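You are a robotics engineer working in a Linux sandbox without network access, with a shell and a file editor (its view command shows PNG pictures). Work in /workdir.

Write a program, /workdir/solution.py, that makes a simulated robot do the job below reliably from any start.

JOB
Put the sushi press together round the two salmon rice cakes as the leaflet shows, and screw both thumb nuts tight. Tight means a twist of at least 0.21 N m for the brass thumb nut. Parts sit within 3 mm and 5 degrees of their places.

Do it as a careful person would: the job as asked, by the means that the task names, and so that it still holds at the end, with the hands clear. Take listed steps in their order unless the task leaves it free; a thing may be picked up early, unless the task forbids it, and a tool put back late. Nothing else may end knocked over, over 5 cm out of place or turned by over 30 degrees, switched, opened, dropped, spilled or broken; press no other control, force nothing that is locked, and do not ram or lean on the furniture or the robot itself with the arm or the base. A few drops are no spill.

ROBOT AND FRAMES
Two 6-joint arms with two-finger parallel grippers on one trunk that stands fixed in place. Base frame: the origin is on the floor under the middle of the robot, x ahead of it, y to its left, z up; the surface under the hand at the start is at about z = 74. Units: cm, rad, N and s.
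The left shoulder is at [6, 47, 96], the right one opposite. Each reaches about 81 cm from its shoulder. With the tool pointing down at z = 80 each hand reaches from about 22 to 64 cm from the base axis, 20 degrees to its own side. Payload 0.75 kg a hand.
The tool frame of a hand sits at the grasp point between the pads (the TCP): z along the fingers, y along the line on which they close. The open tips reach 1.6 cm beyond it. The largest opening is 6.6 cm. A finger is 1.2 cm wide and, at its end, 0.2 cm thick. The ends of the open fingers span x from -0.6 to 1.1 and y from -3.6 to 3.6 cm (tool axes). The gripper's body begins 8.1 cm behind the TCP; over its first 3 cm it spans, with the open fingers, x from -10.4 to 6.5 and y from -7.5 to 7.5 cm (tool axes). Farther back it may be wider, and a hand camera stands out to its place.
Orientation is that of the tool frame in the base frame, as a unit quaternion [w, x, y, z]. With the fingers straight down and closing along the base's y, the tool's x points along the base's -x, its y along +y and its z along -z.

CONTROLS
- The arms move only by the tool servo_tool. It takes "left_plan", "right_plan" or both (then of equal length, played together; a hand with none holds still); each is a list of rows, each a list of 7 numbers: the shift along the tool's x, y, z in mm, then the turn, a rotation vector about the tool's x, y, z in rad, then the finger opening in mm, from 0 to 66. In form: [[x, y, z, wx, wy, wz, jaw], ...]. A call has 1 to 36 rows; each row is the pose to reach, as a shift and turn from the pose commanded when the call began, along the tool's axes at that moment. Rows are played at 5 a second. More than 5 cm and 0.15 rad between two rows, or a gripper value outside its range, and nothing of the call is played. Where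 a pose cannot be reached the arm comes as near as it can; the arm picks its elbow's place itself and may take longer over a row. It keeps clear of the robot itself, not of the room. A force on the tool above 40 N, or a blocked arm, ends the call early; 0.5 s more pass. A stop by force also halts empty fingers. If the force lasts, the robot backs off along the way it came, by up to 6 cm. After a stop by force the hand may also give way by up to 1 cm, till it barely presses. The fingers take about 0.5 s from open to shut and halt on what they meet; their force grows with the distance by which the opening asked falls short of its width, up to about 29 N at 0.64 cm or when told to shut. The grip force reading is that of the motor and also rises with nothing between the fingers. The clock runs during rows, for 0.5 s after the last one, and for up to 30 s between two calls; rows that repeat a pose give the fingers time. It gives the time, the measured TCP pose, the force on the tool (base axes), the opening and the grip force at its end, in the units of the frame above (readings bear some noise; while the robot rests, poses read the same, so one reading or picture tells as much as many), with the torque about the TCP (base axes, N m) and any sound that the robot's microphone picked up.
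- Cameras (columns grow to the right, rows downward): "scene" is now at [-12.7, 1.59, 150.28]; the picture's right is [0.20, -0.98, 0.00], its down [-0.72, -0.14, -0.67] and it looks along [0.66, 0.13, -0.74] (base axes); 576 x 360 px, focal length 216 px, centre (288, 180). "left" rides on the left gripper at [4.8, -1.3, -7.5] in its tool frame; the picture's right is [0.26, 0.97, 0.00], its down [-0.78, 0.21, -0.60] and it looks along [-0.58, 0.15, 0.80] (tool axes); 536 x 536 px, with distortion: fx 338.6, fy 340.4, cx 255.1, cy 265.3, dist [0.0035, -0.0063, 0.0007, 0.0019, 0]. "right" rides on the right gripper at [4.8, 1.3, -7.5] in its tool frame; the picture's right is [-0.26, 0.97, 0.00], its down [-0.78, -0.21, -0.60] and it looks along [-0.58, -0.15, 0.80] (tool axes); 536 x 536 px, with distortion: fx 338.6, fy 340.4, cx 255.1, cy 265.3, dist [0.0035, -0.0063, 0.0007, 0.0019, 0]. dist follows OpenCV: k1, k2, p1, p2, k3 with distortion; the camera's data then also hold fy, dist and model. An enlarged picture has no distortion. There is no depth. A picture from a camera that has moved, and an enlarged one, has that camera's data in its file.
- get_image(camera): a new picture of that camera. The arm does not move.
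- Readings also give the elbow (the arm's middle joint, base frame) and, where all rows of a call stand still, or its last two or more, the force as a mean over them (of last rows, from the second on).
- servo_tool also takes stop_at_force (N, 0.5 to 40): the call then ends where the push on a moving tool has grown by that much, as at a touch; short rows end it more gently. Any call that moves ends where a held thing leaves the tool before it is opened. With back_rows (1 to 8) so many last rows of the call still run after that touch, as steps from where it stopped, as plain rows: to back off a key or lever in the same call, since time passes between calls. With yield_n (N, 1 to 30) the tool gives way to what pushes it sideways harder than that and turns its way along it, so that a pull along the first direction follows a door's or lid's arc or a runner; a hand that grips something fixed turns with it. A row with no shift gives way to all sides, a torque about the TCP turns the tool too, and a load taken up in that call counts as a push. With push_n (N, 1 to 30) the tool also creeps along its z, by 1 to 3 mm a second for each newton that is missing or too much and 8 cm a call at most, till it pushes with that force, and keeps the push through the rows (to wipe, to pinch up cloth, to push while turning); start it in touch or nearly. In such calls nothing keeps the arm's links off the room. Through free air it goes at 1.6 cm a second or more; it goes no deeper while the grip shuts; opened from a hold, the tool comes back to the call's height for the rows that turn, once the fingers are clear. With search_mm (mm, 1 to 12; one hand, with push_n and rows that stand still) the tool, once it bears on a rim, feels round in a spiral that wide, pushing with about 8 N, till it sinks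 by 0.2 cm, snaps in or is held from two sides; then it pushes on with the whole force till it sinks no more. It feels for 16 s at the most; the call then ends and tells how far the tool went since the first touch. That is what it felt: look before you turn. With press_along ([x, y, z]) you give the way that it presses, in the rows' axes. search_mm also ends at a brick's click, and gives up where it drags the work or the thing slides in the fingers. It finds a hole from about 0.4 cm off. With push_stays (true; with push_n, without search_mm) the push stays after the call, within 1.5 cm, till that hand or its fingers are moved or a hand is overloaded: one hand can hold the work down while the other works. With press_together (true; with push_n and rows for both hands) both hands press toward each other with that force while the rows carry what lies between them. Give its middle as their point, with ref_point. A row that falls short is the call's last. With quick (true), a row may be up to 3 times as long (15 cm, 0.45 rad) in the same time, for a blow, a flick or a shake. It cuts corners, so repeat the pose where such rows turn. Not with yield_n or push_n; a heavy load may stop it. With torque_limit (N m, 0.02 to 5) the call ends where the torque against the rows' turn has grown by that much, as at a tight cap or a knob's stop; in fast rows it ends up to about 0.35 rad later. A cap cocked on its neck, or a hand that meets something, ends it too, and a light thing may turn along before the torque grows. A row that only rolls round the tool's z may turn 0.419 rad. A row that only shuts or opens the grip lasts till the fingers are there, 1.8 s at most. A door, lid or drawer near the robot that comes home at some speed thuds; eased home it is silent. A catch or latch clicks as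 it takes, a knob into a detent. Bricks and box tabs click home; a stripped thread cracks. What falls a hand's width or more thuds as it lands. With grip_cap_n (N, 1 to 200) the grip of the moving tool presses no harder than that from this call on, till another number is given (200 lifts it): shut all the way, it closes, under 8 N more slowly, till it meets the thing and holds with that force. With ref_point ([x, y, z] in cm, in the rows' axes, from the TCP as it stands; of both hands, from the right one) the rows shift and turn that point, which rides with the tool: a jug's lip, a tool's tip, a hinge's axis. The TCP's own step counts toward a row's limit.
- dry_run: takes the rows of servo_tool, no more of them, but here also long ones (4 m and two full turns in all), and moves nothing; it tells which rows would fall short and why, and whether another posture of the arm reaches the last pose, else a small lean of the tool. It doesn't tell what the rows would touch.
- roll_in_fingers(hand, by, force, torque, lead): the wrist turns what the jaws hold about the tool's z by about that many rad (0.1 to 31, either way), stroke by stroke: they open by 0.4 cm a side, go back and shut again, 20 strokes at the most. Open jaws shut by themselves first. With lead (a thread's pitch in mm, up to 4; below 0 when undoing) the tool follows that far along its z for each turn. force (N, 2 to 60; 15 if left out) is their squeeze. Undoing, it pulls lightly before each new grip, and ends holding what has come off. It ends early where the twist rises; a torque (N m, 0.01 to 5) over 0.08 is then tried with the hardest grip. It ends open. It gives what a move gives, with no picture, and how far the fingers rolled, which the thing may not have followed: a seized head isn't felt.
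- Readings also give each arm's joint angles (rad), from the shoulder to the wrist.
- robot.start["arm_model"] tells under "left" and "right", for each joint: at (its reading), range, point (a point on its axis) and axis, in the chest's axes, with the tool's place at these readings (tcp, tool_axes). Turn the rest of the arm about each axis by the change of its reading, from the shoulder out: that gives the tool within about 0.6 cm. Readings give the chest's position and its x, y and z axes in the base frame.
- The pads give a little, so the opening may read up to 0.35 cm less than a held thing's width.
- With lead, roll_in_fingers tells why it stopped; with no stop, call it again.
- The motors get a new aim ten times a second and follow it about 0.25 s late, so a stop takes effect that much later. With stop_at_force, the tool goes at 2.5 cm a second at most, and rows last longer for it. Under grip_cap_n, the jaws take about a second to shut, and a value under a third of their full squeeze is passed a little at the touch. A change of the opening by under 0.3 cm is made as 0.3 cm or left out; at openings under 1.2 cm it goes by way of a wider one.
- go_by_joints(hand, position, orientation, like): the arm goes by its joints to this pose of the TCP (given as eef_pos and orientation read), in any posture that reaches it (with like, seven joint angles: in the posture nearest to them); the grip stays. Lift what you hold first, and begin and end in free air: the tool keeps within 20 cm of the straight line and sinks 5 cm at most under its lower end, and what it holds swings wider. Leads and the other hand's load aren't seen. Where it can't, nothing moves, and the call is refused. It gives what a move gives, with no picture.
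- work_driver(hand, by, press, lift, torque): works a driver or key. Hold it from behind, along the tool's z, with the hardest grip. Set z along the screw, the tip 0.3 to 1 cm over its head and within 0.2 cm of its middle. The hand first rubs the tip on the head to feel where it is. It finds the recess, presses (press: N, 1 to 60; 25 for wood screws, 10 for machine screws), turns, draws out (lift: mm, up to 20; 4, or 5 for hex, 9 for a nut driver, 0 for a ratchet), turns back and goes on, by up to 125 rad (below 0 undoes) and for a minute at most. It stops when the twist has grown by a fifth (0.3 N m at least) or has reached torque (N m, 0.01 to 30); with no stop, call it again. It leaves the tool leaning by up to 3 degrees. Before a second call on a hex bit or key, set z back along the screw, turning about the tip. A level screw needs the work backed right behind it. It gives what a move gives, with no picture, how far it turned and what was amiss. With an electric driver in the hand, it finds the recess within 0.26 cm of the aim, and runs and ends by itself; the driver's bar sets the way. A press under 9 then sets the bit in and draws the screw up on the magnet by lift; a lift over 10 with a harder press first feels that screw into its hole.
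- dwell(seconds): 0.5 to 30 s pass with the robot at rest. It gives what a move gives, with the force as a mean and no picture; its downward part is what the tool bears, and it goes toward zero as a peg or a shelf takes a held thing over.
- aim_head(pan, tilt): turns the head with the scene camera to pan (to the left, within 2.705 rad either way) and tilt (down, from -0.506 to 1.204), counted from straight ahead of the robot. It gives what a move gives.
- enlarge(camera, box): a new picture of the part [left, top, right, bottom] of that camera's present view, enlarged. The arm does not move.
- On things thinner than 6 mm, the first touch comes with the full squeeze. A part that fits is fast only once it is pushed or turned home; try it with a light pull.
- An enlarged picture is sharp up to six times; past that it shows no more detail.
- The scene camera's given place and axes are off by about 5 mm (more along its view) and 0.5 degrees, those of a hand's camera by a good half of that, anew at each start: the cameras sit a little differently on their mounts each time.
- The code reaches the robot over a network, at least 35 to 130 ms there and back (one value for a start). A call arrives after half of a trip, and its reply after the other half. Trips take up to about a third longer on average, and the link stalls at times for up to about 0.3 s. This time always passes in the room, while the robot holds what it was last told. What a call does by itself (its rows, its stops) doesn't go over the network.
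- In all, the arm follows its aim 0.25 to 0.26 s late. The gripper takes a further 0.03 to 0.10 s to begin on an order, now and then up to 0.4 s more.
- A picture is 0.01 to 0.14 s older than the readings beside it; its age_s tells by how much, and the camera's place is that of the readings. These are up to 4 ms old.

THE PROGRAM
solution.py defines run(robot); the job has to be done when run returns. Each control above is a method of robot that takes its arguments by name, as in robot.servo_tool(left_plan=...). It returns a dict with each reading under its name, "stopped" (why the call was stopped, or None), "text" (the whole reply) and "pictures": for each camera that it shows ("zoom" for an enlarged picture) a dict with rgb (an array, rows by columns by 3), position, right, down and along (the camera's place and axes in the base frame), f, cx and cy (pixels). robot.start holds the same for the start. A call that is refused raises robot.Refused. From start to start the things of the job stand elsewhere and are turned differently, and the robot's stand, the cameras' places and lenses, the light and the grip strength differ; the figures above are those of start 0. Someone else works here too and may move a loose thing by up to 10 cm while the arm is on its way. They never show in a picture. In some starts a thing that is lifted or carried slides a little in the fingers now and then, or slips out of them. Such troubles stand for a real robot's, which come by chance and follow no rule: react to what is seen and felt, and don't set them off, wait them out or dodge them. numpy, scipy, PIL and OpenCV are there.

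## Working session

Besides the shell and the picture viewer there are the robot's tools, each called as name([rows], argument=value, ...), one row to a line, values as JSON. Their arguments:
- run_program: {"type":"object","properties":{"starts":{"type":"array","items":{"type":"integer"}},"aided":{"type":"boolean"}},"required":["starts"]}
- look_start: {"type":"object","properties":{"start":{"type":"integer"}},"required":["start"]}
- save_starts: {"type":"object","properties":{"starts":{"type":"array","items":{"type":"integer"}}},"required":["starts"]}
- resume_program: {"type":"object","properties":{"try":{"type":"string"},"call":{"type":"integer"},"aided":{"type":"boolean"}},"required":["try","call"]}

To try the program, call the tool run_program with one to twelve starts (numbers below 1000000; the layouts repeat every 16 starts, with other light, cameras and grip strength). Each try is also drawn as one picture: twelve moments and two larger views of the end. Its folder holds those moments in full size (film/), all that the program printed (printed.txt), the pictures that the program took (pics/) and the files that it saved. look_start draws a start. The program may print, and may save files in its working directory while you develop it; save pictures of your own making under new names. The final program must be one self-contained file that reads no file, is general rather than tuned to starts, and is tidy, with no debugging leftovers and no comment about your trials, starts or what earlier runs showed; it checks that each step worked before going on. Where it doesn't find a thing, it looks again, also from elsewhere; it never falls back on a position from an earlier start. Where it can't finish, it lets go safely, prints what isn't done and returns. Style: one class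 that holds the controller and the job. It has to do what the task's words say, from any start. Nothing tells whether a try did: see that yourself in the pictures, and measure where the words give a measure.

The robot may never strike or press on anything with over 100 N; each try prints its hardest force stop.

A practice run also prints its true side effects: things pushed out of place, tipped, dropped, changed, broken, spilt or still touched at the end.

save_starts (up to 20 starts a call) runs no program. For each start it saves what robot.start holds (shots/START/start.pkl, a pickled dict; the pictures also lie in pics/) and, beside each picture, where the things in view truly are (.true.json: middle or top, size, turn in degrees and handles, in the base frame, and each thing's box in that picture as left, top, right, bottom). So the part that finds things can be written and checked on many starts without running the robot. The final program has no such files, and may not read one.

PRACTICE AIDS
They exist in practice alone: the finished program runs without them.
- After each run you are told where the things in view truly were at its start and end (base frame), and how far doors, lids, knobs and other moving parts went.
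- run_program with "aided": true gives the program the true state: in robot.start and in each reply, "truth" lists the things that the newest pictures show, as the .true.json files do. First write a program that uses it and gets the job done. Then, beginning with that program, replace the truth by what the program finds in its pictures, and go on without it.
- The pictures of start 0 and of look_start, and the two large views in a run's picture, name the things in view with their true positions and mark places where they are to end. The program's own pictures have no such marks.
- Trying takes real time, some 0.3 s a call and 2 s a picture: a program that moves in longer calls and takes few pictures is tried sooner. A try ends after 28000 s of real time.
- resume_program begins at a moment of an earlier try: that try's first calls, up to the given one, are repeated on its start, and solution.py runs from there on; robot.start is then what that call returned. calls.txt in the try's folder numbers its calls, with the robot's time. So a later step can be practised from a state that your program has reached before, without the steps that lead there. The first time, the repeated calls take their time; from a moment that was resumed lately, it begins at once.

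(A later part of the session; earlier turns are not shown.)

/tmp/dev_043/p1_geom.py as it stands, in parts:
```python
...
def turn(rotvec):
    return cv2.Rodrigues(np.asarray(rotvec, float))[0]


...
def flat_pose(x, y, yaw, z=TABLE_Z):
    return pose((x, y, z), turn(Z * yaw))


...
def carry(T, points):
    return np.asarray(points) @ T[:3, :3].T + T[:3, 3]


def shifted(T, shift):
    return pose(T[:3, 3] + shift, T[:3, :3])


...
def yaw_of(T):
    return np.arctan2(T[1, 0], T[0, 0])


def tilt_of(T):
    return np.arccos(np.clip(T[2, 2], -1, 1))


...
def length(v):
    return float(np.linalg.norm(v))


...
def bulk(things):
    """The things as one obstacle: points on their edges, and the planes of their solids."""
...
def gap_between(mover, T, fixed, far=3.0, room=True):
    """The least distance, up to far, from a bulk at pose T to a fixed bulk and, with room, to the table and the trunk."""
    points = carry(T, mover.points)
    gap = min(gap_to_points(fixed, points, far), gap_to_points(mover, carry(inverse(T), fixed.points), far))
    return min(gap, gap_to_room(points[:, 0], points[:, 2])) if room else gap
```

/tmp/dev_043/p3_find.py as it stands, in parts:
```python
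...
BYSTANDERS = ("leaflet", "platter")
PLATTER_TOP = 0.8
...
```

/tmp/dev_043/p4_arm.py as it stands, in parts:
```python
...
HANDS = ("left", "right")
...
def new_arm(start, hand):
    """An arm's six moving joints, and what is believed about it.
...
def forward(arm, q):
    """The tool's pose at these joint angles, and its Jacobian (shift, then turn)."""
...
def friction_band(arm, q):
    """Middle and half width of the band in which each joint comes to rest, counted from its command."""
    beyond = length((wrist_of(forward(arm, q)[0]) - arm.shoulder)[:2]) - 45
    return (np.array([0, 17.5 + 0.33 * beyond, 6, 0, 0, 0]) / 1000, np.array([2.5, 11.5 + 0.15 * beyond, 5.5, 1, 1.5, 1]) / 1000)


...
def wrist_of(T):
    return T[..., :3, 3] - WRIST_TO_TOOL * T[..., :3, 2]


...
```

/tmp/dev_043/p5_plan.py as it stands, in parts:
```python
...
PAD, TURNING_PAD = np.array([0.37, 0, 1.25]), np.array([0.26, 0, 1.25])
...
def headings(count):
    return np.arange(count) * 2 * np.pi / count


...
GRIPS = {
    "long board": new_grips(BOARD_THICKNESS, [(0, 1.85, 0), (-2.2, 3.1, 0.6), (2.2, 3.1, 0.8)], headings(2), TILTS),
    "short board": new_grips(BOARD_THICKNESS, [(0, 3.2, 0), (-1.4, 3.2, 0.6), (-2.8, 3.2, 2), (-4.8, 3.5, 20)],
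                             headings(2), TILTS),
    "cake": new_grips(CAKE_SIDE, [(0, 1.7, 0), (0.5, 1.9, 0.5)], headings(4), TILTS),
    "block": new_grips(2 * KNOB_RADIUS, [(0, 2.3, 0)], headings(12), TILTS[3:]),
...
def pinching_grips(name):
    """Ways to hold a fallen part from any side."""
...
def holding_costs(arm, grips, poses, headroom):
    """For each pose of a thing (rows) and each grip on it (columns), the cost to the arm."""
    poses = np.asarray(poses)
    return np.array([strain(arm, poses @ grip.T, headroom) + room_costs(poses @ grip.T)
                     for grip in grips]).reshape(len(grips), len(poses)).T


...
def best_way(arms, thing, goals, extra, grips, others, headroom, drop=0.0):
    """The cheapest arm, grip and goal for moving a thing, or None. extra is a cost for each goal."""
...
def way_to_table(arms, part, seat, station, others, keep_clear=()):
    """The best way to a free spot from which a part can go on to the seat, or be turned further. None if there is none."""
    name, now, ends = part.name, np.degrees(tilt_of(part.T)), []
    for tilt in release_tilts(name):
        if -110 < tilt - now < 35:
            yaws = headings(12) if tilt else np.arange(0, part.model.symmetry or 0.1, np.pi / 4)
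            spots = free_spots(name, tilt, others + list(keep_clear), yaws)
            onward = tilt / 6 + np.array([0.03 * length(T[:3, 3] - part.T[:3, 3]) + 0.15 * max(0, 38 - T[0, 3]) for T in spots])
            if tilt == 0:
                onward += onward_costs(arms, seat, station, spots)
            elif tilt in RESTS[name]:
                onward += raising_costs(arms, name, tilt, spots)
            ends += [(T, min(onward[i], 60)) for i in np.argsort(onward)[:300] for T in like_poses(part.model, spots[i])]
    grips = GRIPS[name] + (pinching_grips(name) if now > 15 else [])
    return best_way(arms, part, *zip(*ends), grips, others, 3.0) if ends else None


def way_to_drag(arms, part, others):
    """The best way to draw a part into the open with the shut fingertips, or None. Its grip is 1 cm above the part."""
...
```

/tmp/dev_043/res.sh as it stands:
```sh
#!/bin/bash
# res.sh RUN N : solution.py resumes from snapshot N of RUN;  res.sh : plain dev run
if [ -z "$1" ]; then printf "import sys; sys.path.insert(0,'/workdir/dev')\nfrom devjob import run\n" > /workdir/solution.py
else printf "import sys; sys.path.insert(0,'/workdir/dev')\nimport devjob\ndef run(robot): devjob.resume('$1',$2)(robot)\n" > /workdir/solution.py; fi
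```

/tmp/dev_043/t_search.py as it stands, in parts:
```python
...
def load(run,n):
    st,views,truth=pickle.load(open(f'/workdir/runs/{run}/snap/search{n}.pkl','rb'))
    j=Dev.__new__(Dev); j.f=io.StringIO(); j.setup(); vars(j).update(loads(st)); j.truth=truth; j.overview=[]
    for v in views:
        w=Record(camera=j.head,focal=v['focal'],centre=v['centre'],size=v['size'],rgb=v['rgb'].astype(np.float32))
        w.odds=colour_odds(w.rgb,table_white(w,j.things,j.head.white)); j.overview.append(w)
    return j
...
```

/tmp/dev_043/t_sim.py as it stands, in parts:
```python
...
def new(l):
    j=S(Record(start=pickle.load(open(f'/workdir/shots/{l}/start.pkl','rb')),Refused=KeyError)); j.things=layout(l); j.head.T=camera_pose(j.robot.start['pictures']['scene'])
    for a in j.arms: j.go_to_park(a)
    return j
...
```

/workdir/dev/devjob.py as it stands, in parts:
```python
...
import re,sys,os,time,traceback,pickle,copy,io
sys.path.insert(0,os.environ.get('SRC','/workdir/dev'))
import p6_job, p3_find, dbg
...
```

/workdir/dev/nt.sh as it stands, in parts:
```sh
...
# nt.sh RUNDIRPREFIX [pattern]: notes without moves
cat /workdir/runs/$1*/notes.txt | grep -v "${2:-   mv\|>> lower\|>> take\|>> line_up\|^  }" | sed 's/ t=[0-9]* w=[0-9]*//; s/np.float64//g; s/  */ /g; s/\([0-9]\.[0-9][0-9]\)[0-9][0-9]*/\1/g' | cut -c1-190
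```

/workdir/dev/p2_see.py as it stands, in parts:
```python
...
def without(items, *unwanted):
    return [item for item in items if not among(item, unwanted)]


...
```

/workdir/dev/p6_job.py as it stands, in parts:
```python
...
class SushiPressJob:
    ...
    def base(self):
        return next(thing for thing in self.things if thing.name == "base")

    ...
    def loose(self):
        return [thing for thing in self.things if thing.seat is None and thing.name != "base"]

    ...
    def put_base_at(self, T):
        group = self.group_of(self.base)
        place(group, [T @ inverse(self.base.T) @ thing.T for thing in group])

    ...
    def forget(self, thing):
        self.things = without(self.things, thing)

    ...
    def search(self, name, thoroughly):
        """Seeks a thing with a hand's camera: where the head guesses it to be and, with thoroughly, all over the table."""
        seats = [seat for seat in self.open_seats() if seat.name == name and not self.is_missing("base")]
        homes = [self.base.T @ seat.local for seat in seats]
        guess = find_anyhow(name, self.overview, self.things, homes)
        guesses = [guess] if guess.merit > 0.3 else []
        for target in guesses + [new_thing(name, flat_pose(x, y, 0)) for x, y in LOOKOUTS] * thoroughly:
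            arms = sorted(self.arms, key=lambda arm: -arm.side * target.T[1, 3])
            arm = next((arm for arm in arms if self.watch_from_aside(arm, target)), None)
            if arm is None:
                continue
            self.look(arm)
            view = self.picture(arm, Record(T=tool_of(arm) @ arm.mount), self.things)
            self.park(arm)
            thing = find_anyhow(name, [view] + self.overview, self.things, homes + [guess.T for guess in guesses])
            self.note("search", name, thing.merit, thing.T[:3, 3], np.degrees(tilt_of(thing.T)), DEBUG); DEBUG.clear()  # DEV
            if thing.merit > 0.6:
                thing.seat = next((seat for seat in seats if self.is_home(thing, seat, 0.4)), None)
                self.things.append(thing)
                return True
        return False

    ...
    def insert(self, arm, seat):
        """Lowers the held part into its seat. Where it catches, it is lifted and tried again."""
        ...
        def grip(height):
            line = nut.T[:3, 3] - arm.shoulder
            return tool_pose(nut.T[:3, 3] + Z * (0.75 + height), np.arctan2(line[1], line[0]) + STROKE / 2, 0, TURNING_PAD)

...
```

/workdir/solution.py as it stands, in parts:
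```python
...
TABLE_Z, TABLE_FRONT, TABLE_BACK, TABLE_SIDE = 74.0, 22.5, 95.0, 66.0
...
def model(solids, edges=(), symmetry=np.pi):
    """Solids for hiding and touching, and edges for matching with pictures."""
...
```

```bash
cd /workdir; cat dev/t_sim.py | head -70; ls dev; grep -h "not where it was" runs/0{28,30,36,37,38,39,40,41,42,43,44,45}*/printed.txt 2>/dev/null | sort | uniq -c
```

```text
"""kinematic stand-in for the robot: tests planning and routes on the true layouts"""
from t_plan import layout
from p6_job import *
import pickle,sys,time,traceback
np.set_printoptions(linewidth=200,precision=1,suppress=True)
class S(SushiPressJob):
    rows=0; worst=0; loud=False
    def note(s,*a): pass
    def trouble(s,e): print([f.name for f in traceback.extract_tb(e.__traceback__)][2:],end=' ')
    def call(s,control,**k): return {'stopped':None}
    def go_to_park(s,a): a.q=posture_for(a,parked(a)); a.command=parked(a)
    def follow(s,arms,paths,wound=False,**k):
        s.rows+=max(map(len,paths))
        for a,p in zip(arms,paths):
            for T in p:
                q,miss=readings_for(a,T,a.q)
                if miss>0.3: print(f'MISS({a.name[0]} {miss:.1f} {q})',end=' ')
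                if miss>1.5: raise RuntimeError('cannot reach')
                s.worst=max(s.worst,np.abs(q-a.q).max()); a.q=q
            a.command=tool_of(a)
            if a.load is not None: a.load.T=tool_of(a)@a.hold
    def set_jaw(s,a,o,**k):
        a.jaw=min(o,FULL_OPENING); a.width=a.jaw if o else s.expect
    def take(s,way): s.expect=way.grip.width; super().take(way)
    def put_down(s,w):
        if w: 
            tl=lambda T:np.degrees(np.arccos(-T[2,2]))*np.sign(-T[2,0])
            print(f'[{w.thing.name} {w.arm.name[0]} c={w.cost:.1f} {np.degrees(tilt_of(w.thing.T)):.0f}->{np.degrees(tilt_of(w.goal)):.0f} w{w.grip.width:.1f}+{w.opening-w.grip.width:.1f} tool {tl(w.thing.T@w.grip.T):.0f}->{tl(w.goal@w.grip.T):.0f}]',end=' ')
        super().put_down(w)
        if 30<np.degrees(tilt_of(w.thing.T))<50: w.thing.T=flat_pose(*w.thing.T[:2,3],0.3)
        if 120<np.degrees(tilt_of(w.thing.T))<140: w.thing.T=flat_pose(*w.thing.T[:2,3],yaw_of(w.thing.T),0)@resting_pose(w.thing.name,90)
    def slide_base(s,path,holds):
        s.expect=1.7; T=s.base.T; super().slide_base(path,holds); print('SLIDE',s.base.T[:2,3],int(np.degrees(yaw_of(s.base.T))),end=' ')
    def look(s,*a,**k):
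        for t in s.things: t.support,t.seen=1,100
    def scan(s,*a,**k): pass
    def lower(s,arm,T,*a,**k):
        s.follow([arm],[[T]]); return 0
    def screw_down(s,nut): nut.tight=True
    def fit_part(s,w,seat):
        print(f'{seat.name[:3]} {w.arm.name[0]} {w.cost:.1f}+{w.opening-w.grip.width:.1f}',end='; '); super().fit_part(w,seat)
    def watch_from_aside(s,*a):
        r=super().watch_from_aside(*a)
        if not r: print('NOWATCH',end=' ')
        return r
def new(l):
    j=S(Record(start=pickle.load(open(f'/workdir/shots/{l}/start.pkl','rb')),Refused=KeyError)); j.things=layout(l); j.head.T=camera_pose(j.robot.start['pictures']['scene'])
    for a in j.arms: j.go_to_park(a)
    return j
if __name__=='__main__':
  for l in map(int,sys.argv[1:]):
    t0=time.time(); print('\n',l,end=' '); j=new(l); j.work()
    print('rows',j.rows,'jump',round(j.worst,2),'time',round(time.time()-t0,1))
D.pkl
__pycache__
build.py
colfit.py
colours.pkl
dbg.py
devjob.py
dim2.py
dimfit.py
ed.py
lib0.py
mont.py
nt.sh
old
p1_geom.py
p2_see.py
p3_find.py
p4_arm.py
p5_plan.py
p6_job.py
py
rep.sh
res.sh
t_acc.py
t_band.py
t_col.py
t_fallen.py
t_final.py
t_find.py
t_first.py
t_gain.py
t_home.py
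t_lag.py
t_late.py
t_map.py
t_nut.py
t_nut2.py
t_plan.py
t_search.py
t_sim.py
t_state.py
t_sup.py
t_tip.py
x_an.py
x_c2.py
x_c3.py
x_c4.py
x_c5.py
x_cake.py
x_nut.py
x_step.py
x_truth.py
      9 Trouble: the bar is not where it was.
      3 Trouble: the block is not where it was.
      2 Trouble: the cake is not where it was.
      1 Trouble: the long board is not where it was.
      5 Trouble: the nut is not where it was.
```

```bash
cd /workdir; cat > dev/t_far.py <<'E'
from t_sim import *
from collections import Counter
C=Counter(); ex={}
for l in range(16):
    j=new(l)
    for part in j.loose():
        if part.name in BYSTANDERS: continue
        T0=part.T; others=without(j.things,part); fixed=bulk(others)
        for h in headings(12):
          for d in (6,10):
            part.T=shifted(T0,d*turn(Z*h)@X)
            if part.name=='cake': part.T=shifted(part.T,-Z*PLATTER_TOP)
            if gap_between(bulk([part]),np.eye(4),fixed,2,False)<0.5: continue
            reg=min(holding_costs(a,GRIPS[part.name],[part.T],3.0).min() for a in j.arms)
            if reg<np.inf: k='reg'
            else:
                pin=min(holding_costs(a,pinching_grips(part.name),[part.T],3.0).min() for a in j.arms)
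                k='pinch' if pin<np.inf else 'drag' if way_to_drag(j.arms,part,others) else 'none'
                ex.setdefault((part.name,k),[]).append(tuple(part.T[:2,3].round()))
            C[part.name,d,k]+=1
        part.T=T0
for k in sorted(C): print(k,C[k])
for k in ex: print(k,[tuple(map(int,e)) for e in ex[k][:10]])
E
time dev/py dev/t_far.py
```

```text
('bar', 6, 'reg') 116
('bar', 10, 'reg') 81
('block', 6, 'reg') 176
('block', 10, 'reg') 113
('cake', 10, 'reg') 201
('long board', 6, 'reg') 250
('long board', 10, 'pinch') 8
('long board', 10, 'reg') 183
('nut', 6, 'drag') 4
('nut', 6, 'none') 18
('nut', 6, 'pinch') 5
('nut', 6, 'reg') 253
('nut', 10, 'drag') 2
('nut', 10, 'none') 65
('nut', 10, 'pinch') 5
('nut', 10, 'reg') 171
('short board', 6, 'reg') 346
('short board', 10, 'drag') 3
('short board', 10, 'none') 2
('short board', 10, 'pinch') 1
('short board', 10, 'reg') 287
('nut', 'none') [(71, -13), (76, -16), (71, -13), (74, -11), (71, -8), (74, -21), (80, -26), (79, -21), (75, -17), (79, -31)]
('nut', 'pinch') [(74, -20), (72, -16), (73, -18), (76, -28), (73, -20), (72, -17), (74, -22), (71, -15), (69, -11), (68, -9)]
('nut', 'drag') [(76, -26), (75, -23), (70, -13), (76, -30), (77, -29), (74, -22)]
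('short board', 'pinch') [(69, 19)]
('short board', 'none') [(82, 36), (81, 31)]
('short board', 'drag') [(81, 41), (75, 18), (76, 19)]
('long board', 'pinch') [(25, 37), (24, 32), (25, 27), (25, 31), (24, 26), (25, 21), (21, 24), (22, 28)]
real	1m51.958s
user	1m51.662s
sys	0m0.096s
```

```bash
cd /workdir; for f in $(grep -l "nut is not where it was" runs/0*/printed.txt); do d=$(dirname $f); echo "== $d"; [ -f $d/notes.txt ] && grep -A12 "TROUBLE the nut is not where" $d/notes.txt | grep "search nut [01]" | sed 's/np.float64//g; s/  */ /g' | cut -c1-110 | head -2; done; cat dev/t_plan.py | head -30; sed -n '/def gripper_things/,/^def /p' dev/p1_geom.py | head -50
```

```text
== runs/028_start8
[1018 t=1388 w=762] search nut 0.864 [ 48.38 -20.66 75.46] 90.0 [('nut', [(0.88, 90), (0.85, 90), (0.78, 90), 
== runs/035_start41
[659 t=918 w=1001] search nut 1.0 [ 58.27 -20.82 74.04] 0.32 [('nut', [(0.99, 0), (0.98, 90), (0.94, 180), (0.
== runs/036_start305
== runs/036_start307
== runs/042_start467
[937 t=1306 w=1147] search nut 0.974 [ 61.82 -27.15 74. ] 0.0 [('nut', [(0.94, 90), (0.91, 0), (0.9, 90), (0.8
== runs/045_start632
[1164 t=1516 w=930] search nut 1.0 [ 75.47 -29.3 73.79] 0.251 [('nut', [(0.92, 0), (0.89, 90), (0.89, 180), (0
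from dbg import *
from p6_job import *
import json,glob,time,sys
def layout(s):
    tr={}
    for f in glob.glob(f'/workdir/shots/{s}/pics/*.true.json'):
        d=json.load(open(f)); d=d if isinstance(d,list) else d['things']
        for t in d: tr[(t['name'],tuple(t['centre']))]=t
    return truth_things(list(tr.values()))
class P(SushiPressJob):
    def note(s,*a): pass
    def put_down(s,w):
        print(f'  relay {w.thing.name} {w.arm.name[0]} c={w.cost:.1f} tilt={np.degrees(np.arccos(-w.grip.T[2,2])):.0f} to',w.goal[:2,3],round(np.degrees(yaw_of(w.goal))),end=';'); w.thing.T=w.goal
    def slide_base(s,path):
        print(' SLIDE',path[-1][:2,3],round(np.degrees(yaw_of(path[-1]))),end=';')
        for t in s.riders(): t.T=path[-1]@inverse(s.base.T)@t.T
        s.base.T=path[-1]
    def fit_part(s,w,seat):
        print(f' {seat.name[:3]} {w.arm.name[0]} {w.cost:.1f}/{np.degrees(np.arccos(-w.grip.T[2,2])):.0f}',end=';'); w.thing.T=w.goal; w.thing.seat=seat
for s in map(int,sys.argv[1:] if __name__=="__main__" else []):
    t0=time.time()
    j=P(Record(start=pickle.load(open(f'/workdir/shots/{s}/start.pkl','rb')))); j.things=layout(s)
    print('\n',s,end=' ')
    try:
      for _ in range(24):
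        if j.open_seats(): j.next_step()
    except RuntimeError as e: print('FAIL',e)
    print(' time',round(time.time()-t0,1))
def gripper_things(T, opening):
    return [new_thing(name, T @ pose(Y * side * opening / 2))
            for name, side in (("finger+", 1), ("finger-", -1), ("palm", 0))]


def bulk(things):
```

```bash
cd /workdir; cat > /tmp/nutpos.py <<'E'
from t_sim import *
for l in range(16):
    j=new(l)
    print(l,[ (tuple(map(int,t.T[:2,3].round())), round(min(length((t.T[:3,3]-a.shoulder)[:2]) for a in j.arms))) for t in j.things if t.name=='nut'], j.arms[1].shoulder)
E
cp /tmp/nutpos.py dev/t_nutpos.py; dev/py dev/t_nutpos.py; ls runs/045_start632; head -c 1500 runs/045_start632/calls.txt
```

```text
0 [((62, -18), 63), ((65, -25), 63)] [  6. -47.  96.]
1 [((66, -16), 67), ((70, -26), 67)] [  6. -47.  96.]
2 [((63, -16), 65), ((63, -28), 60)] [  6. -47.  96.]
3 [((63, -18), 64), ((64, -23), 63)] [  6. -47.  96.]
4 [((64, -14), 67), ((65, -22), 64)] [  6. -47.  96.]
5 [((62, -16), 64), ((68, -23), 66)] [  6. -47.  96.]
6 [((62, -19), 63), ((62, -26), 60)] [  6. -47.  96.]
7 [((64, -14), 67), ((65, -25), 63)] [  6. -47.  96.]
8 [((63, -17), 64), ((72, -23), 70)] [  6. -47.  96.]
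9 [((63, -16), 65), ((69, -19), 69)] [  6. -47.  96.]
10 [((64, -16), 66), ((71, -21), 70)] [  6. -47.  96.]
11 [((64, -17), 66), ((71, -26), 69)] [  6. -47.  96.]
12 [((67, -15), 69), ((65, -27), 62)] [  6. -47.  96.]
13 [((64, -14), 67), ((63, -25), 61)] [  6. -47.  96.]
14 [((63, -18), 64), ((64, -26), 62)] [  6. -47.  96.]
15 [((62, -14), 66), ((62, -22), 62)] [  6. -47.  96.]
calls.txt
film
film.png
notes.txt
ov
pics
printed.txt
snap
solution.py
start.pkl
steps.pkl
1 2.0 s go_by_joints
2 3.9 s go_by_joints
3 5.0 s aim_head
4 5.0 s get_image
5 5.0 s get_image
6 5.2 s get_image
7 5.3 s enlarge
8 5.4 s enlarge
9 5.5 s enlarge
10 5.6 s enlarge
11 19.8 s servo_tool
12 19.8 s get_image
13 21.6 s servo_tool
14 21.6 s get_image
15 23.3 s servo_tool
16 24.9 s servo_tool
17 25.6 s servo_tool
18 26.4 s servo_tool
19 27.1 s servo_tool
20 27.9 s servo_tool
21 29.5 s servo_tool
22 30.8 s servo_tool
23 30.9 s get_image
24 31.0 s enlarge
25 32.4 s servo_tool
26 40.3 s servo_tool
27 42.5 s servo_tool
28 42.5 s get_image
29 42.7 s enlarge
30 43.8 s servo_tool
31 44.5 s servo_tool
32 45.3 s servo_tool
33 46.0 s servo_tool
34 46.8 s servo_tool
35 47.6 s servo_tool
36 48.3 s servo_tool
37 49.1 s servo_tool
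38 50.0 s servo_tool
39 50.7 s servo_tool
40 52.3 s servo_tool
41 53.2 s servo_tool
42 54.2 s servo_tool
43 55.4 s servo_tool
44 56.7 s servo_tool
45 61.3 s servo_tool
46 62.1 s go_by_joints
47 62.2 s enlarge
48 62.3 s enlarge
49 62.4 s enlarge
50 62.5 s enlarge
51 69.9 s servo_tool
52 70.0 s get_image
53 71.5 s servo_tool
54 71.5 s get_image
55 73.2 s servo_tool
56 79.6 s servo_tool
57 79.7 s get_image
58 81.1 s servo_tool
59 81.2 s get_image
60 82.9 s servo_tool
61 84.4 s servo_tool
62 85.2 s servo_tool
63 86.8 s servo_tool
64 88.3 s servo_tool
65 89.9 s servo_tool
66 93.8 s servo_tool
67 94.6 s servo_tool
68 95.4 s servo_tool
69 96.9 s servo_tool
70 98.7 s servo_tool
71 100.7 s servo_tool
72 102.4 s servo_tool
73 108.0 s servo_tool
74 108.9 s go_by_joi
```

```bash
cd /workdir; cat > dev/t_band2.py <<'E'
import sys,glob,pickle,os
from p6_job import *
np.set_printoptions(linewidth=200,precision=2,suppress=True)
R={(j,d):[] for j in range(6) for d in (1,-1)}
for run in sorted(sum((glob.glob(f'/workdir/runs/{r}*') for r in sys.argv[1:]),[])):
    st=pickle.load(open(run+'/start.pkl','rb')); steps=pickle.load(open(run+'/steps.pkl','rb'))
    for h in HANDS:
        arm=new_arm(st,h); S=[s for s in steps if s[1]==h]
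        for a,b in zip(S,S[1:]):
            if not(b[3] and b[2]==1): continue
            dq=b[6]-a[6]; beyond=length((wrist_of(forward(arm,b[6])[0])-arm.shoulder)[:2])-45
            for j in range(6):
                if abs(dq[j])>0.003: R[j,int(np.sign(dq[j]))].append((1000*b[7][j],beyond,1000*abs(dq[j]),1000*a[7][j]))
for k,v in R.items():
    v=np.array(v)
    if len(v)<20: continue
    A=np.c_[np.ones(len(v)),v[:,1]]; w=np.ones(len(v))
    for _ in range(10):
        c=np.linalg.lstsq(A*w[:,None],v[:,0]*w,rcond=None)[0]; r=v[:,0]-A@c; w=1/np.sqrt(np.maximum(abs(r),1))
    print(k,len(v),c,'res',np.percentile(r,[10,50,90]),'beyond',np.percentile(v[:,1],[10,50,90]),'dq',np.percentile(v[:,2],[50,90]))
E
dev/py dev/t_band2.py 044 045
```

```text
(0, 1) 439 [-2.14  0.04] res [-2.64  0.05  1.95] beyond [-6.45  0.13  9.59] dq [4.44 8.44]
(0, -1) 407 [1.78 0.01] res [-2.24  0.01  2.11] beyond [-4.76  2.26 10.49] dq [4.41 7.21]
(1, 1) 3041 [5.7  0.24] res [-3.26  0.01  3.22] beyond [-3.81  6.13 10.99] dq [ 6.92 12.2 ]
(1, -1) 269 [31.98  0.68] res [-4.3   0.03  5.48] beyond [-5.43  0.59 11.9 ] dq [ 5.38 10.65]
(2, 1) 1845 [1.51 0.11] res [-5.84  0.03  5.91] beyond [-3.66  6.2  11.44] dq [ 7.1  14.73]
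(2, -1) 1181 [12.08  0.03] res [-6.42  0.02  7.01] beyond [-2.09  7.93 11.98] dq [ 7.19 17.5 ]
(3, 1) 1098 [-1.05  0.02] res [-5.57  0.    4.66] beyond [-4.31  6.14 11.22] dq [ 6.28 15.41]
(3, -1) 1258 [1.67 0.04] res [-4.44 -0.08  5.03] beyond [-4.74  5.4  11.19] dq [ 6.  12.9]
(4, 1) 717 [-1.06  0.1 ] res [-5.74 -0.    5.9 ] beyond [-4.35  6.67 11.87] dq [ 6.43 13.46]
(4, -1) 3240 [3.01 0.04] res [-5.63 -0.03  6.26] beyond [-3.72  5.92 11.13] dq [ 9.25 19.  ]
(5, 1) 1720 [-1.33  0.03] res [-5.79 -0.01  5.65] beyond [-4.45  5.06 11.2 ] dq [ 7.48 19.33]
(5, -1) 1436 [ 1.59 -0.07] res [-5.67 -0.04  5.96] beyond [-4.88  4.62 11.09] dq [ 7.3  21.38]
```

```bash
cd /workdir; cat > /tmp/e.py <<'E'
import sys; sys.path.insert(0,'/workdir/dev')
p='/workdir/dev/p4_arm.py'; s=open(p).read()
a="    return (np.array([0, 17.5 + 0.33 * beyond, 6, 0, 0, 0]) / 1000, np.array([2.5, 11.5 + 0.15 * beyond, 5.5, 1, 1.5, 1]) / 1000)\n"
b="    return np.array([[0, 18.8 + 0.45 * beyond, 6.8, 0, 0.5, 0], [2.3, 13 + 0.22 * beyond, 5.4, 1.2, 1.8, 1.2]]) / 1000\n"
assert a in s; open(p,'w').write(s.replace(a,b))
p='/workdir/dev/p5_plan.py'; s=open(p).read()
a='''    grips = GRIPS[name] + (pinching_grips(name) if now > 15 else [])
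    return best_way(arms, part, *zip(*ends), grips, others, 3.0) if ends else None
'''
b='''    if not ends:
        return None
    usual = best_way(arms, part, *zip(*ends), GRIPS[name], others, 3.0) if now < 15 else None
    return usual or best_way(arms, part, *zip(*ends), GRIPS[name] + pinching_grips(name), others, 3.0)
'''
assert a in s; open(p,'w').write(s.replace(a,b))
E
python3 /tmp/e.py; cat > dev/t_far2.py <<'E'
from t_sim import *
for xy in [(75.4,-29.3),(74,-20),(72,-16),(69,-11),(76,-26),(77,-29)]:
    j=new(8); nuts=[t for t in j.things if t.name=='nut']; n=max(nuts,key=lambda t:t.T[0,3]); n.T=flat_pose(*xy,0)
    j.forget(without(nuts,n)[0]); j.put_base_at(flat_pose(40,3,yaw_of(j.base.T)))
    t0=time.time(); w=j.way_to_table(n,j.base.T)
    print(xy, w and (w.arm.name,round(w.cost,1),w.grip.width,round(np.degrees(np.arccos(-(n.T@w.grip.T)[2,2]))),carry(w.grip.T,PAD),w.goal[:3,3],np.degrees(tilt_of(w.goal)),w.opening),round(time.time()-t0,1))
print(j.arms[1].limits)
E
dev/py dev/t_far2.py
```

```text
(75.4, -29.3) ('right', np.float64(8.0), 2.92, 46, array([0. , 0. , 0.9]), array([ 56., -28.,  74.]), np.float64(0.0), np.float64(4.72)) 0.3
(74, -20) None 0.8
(72, -16) ('right', np.float64(8.8), 2.92, 51, array([-0.1, -0.1,  1.1]), array([ 56., -28.,  74.]), np.float64(0.0), np.float64(4.72)) 0.6
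(69, -11) ('right', np.float64(43.4), 0.0, 46, array([-0.1, -0.1,  2.8]), array([ 72.1, -18.4,  74. ]), np.float64(0.0), np.float64(1.2)) 0.6
(76, -26) ('right', np.float64(46.2), 0.0, 57, array([-0.2,  0. ,  2.7]), array([ 74.1, -21.4,  74. ]), np.float64(0.0), np.float64(1.8)) 0.6
(77, -29) ('right', np.float64(46.2), 0.0, 57, array([-0.2, -0.1,  2.7]), array([ 77., -37.,  74.]), np.float64(0.0), np.float64(1.8)) 0.6
[[-3.1  3.1]
 [-1.8  1.2]
 [ 0.   3.1]
 [-3.1  3.1]
 [-1.8  2.2]
 [-3.1  3.1]]
```

```bash
cd /workdir; cat > /tmp/e.py <<'E'
p='/workdir/dev/p6_job.py'; s=open(p).read()
a='''            if thing.merit > 0.6:
                thing.seat = next('''
b='''            if thing.merit > 0.6:
                thing.T = shifted(thing.T, Z * max(0, TABLE_Z - carry(thing.T, thing.model.skin)[:, 2].min()))
                thing.seat = next('''
assert a in s; open(p,'w').write(s.replace(a,b))
E
python3 /tmp/e.py; time dev/py dev/t_sim.py 8 0 11 2>&1 | cut -c1-600; dev/res.sh; cat solution.py; sed -n 1,30p dev/devjob.py | grep -n "DROPS\|LATE"
```

```text
 8 [bar l c=2.0 0->0 w3.0+1.8 tool 11->11] SLIDE [42.  7.] -55 lon l 0.1+1.8; lon l 0.4+1.8; cak l 2.8+1.8; cak r 5.0+1.8; SLIDE [32. 14.] -90 sho l 0.6+1.8; sho l 0.9+1.8; sho l 1.5+1.8; blo r 5.8+1.8; blo r 2.5+1.8; bar l 0.0+1.8; [nut r c=3.3 0->0 w2.9+1.8 tool 34->34] nut l 0.3+1.8; [nut r c=5.2 0->0 w2.9+1.8 tool 40->40] nut l 0.3+1.8; rows 2645 jump 0.14 time 19.2

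 0 [bar l c=1.7 0->0 w3.0+1.8 tool 6->6] SLIDE [32.  1.] -90 lon l 0.6+1.8; lon l 0.7+1.8; cak r 1.6+1.8; cak r 1.0+1.8; sho l 0.5+1.8; sho l 2.2+1.8; sho l 0.7+1.8; blo r 0.7+1.8; blo r 0.9+1.8; bar l 0.1+1.8; [nut r c=1.5 0->0 w2.9+1.8 tool 23->23] nut r 0.0+1.8; [nut r c=3.6 0->0 w2.9+1.8 tool 29->29] nut l 1.8+1.8; rows 2491 jump 0.15 time 17.0

 11 [bar l c=1.6 0->0 w3.0+1.8 tool 6->6] SLIDE [32.  1.] -90 lon l 0.2+1.8; lon l 0.8+1.8; cak r 1.6+1.8; cak r 1.0+1.8; sho l 0.4+1.8; sho l 2.2+1.8; sho l 1.0+1.8; blo r 0.6+1.8; blo r 0.4+1.8; bar l 0.1+1.8; [nut r c=2.3 0->0 w2.9+1.8 tool 29->29] nut r 0.1+1.8; [nut r c=5.2 0->0 w2.9+1.8 tool 34->34] nut l 0.3+1.8; rows 2501 jump 0.19 time 16.9
import sys; sys.path.insert(0,'/workdir/dev')
from devjob import run
6:p6_job.MOST_TROUBLES=10; DROPS=[]; SEED=0; LATE=False
26:        s.drops=[(n,int(s.rng.integers(1,1+c))) for n,c in (g[s.rng.integers(len(g))] for g in DROPS)]; s.note('drops',s.drops)
real	0m53.625s
user	0m53.338s
sys	0m1.365s
```

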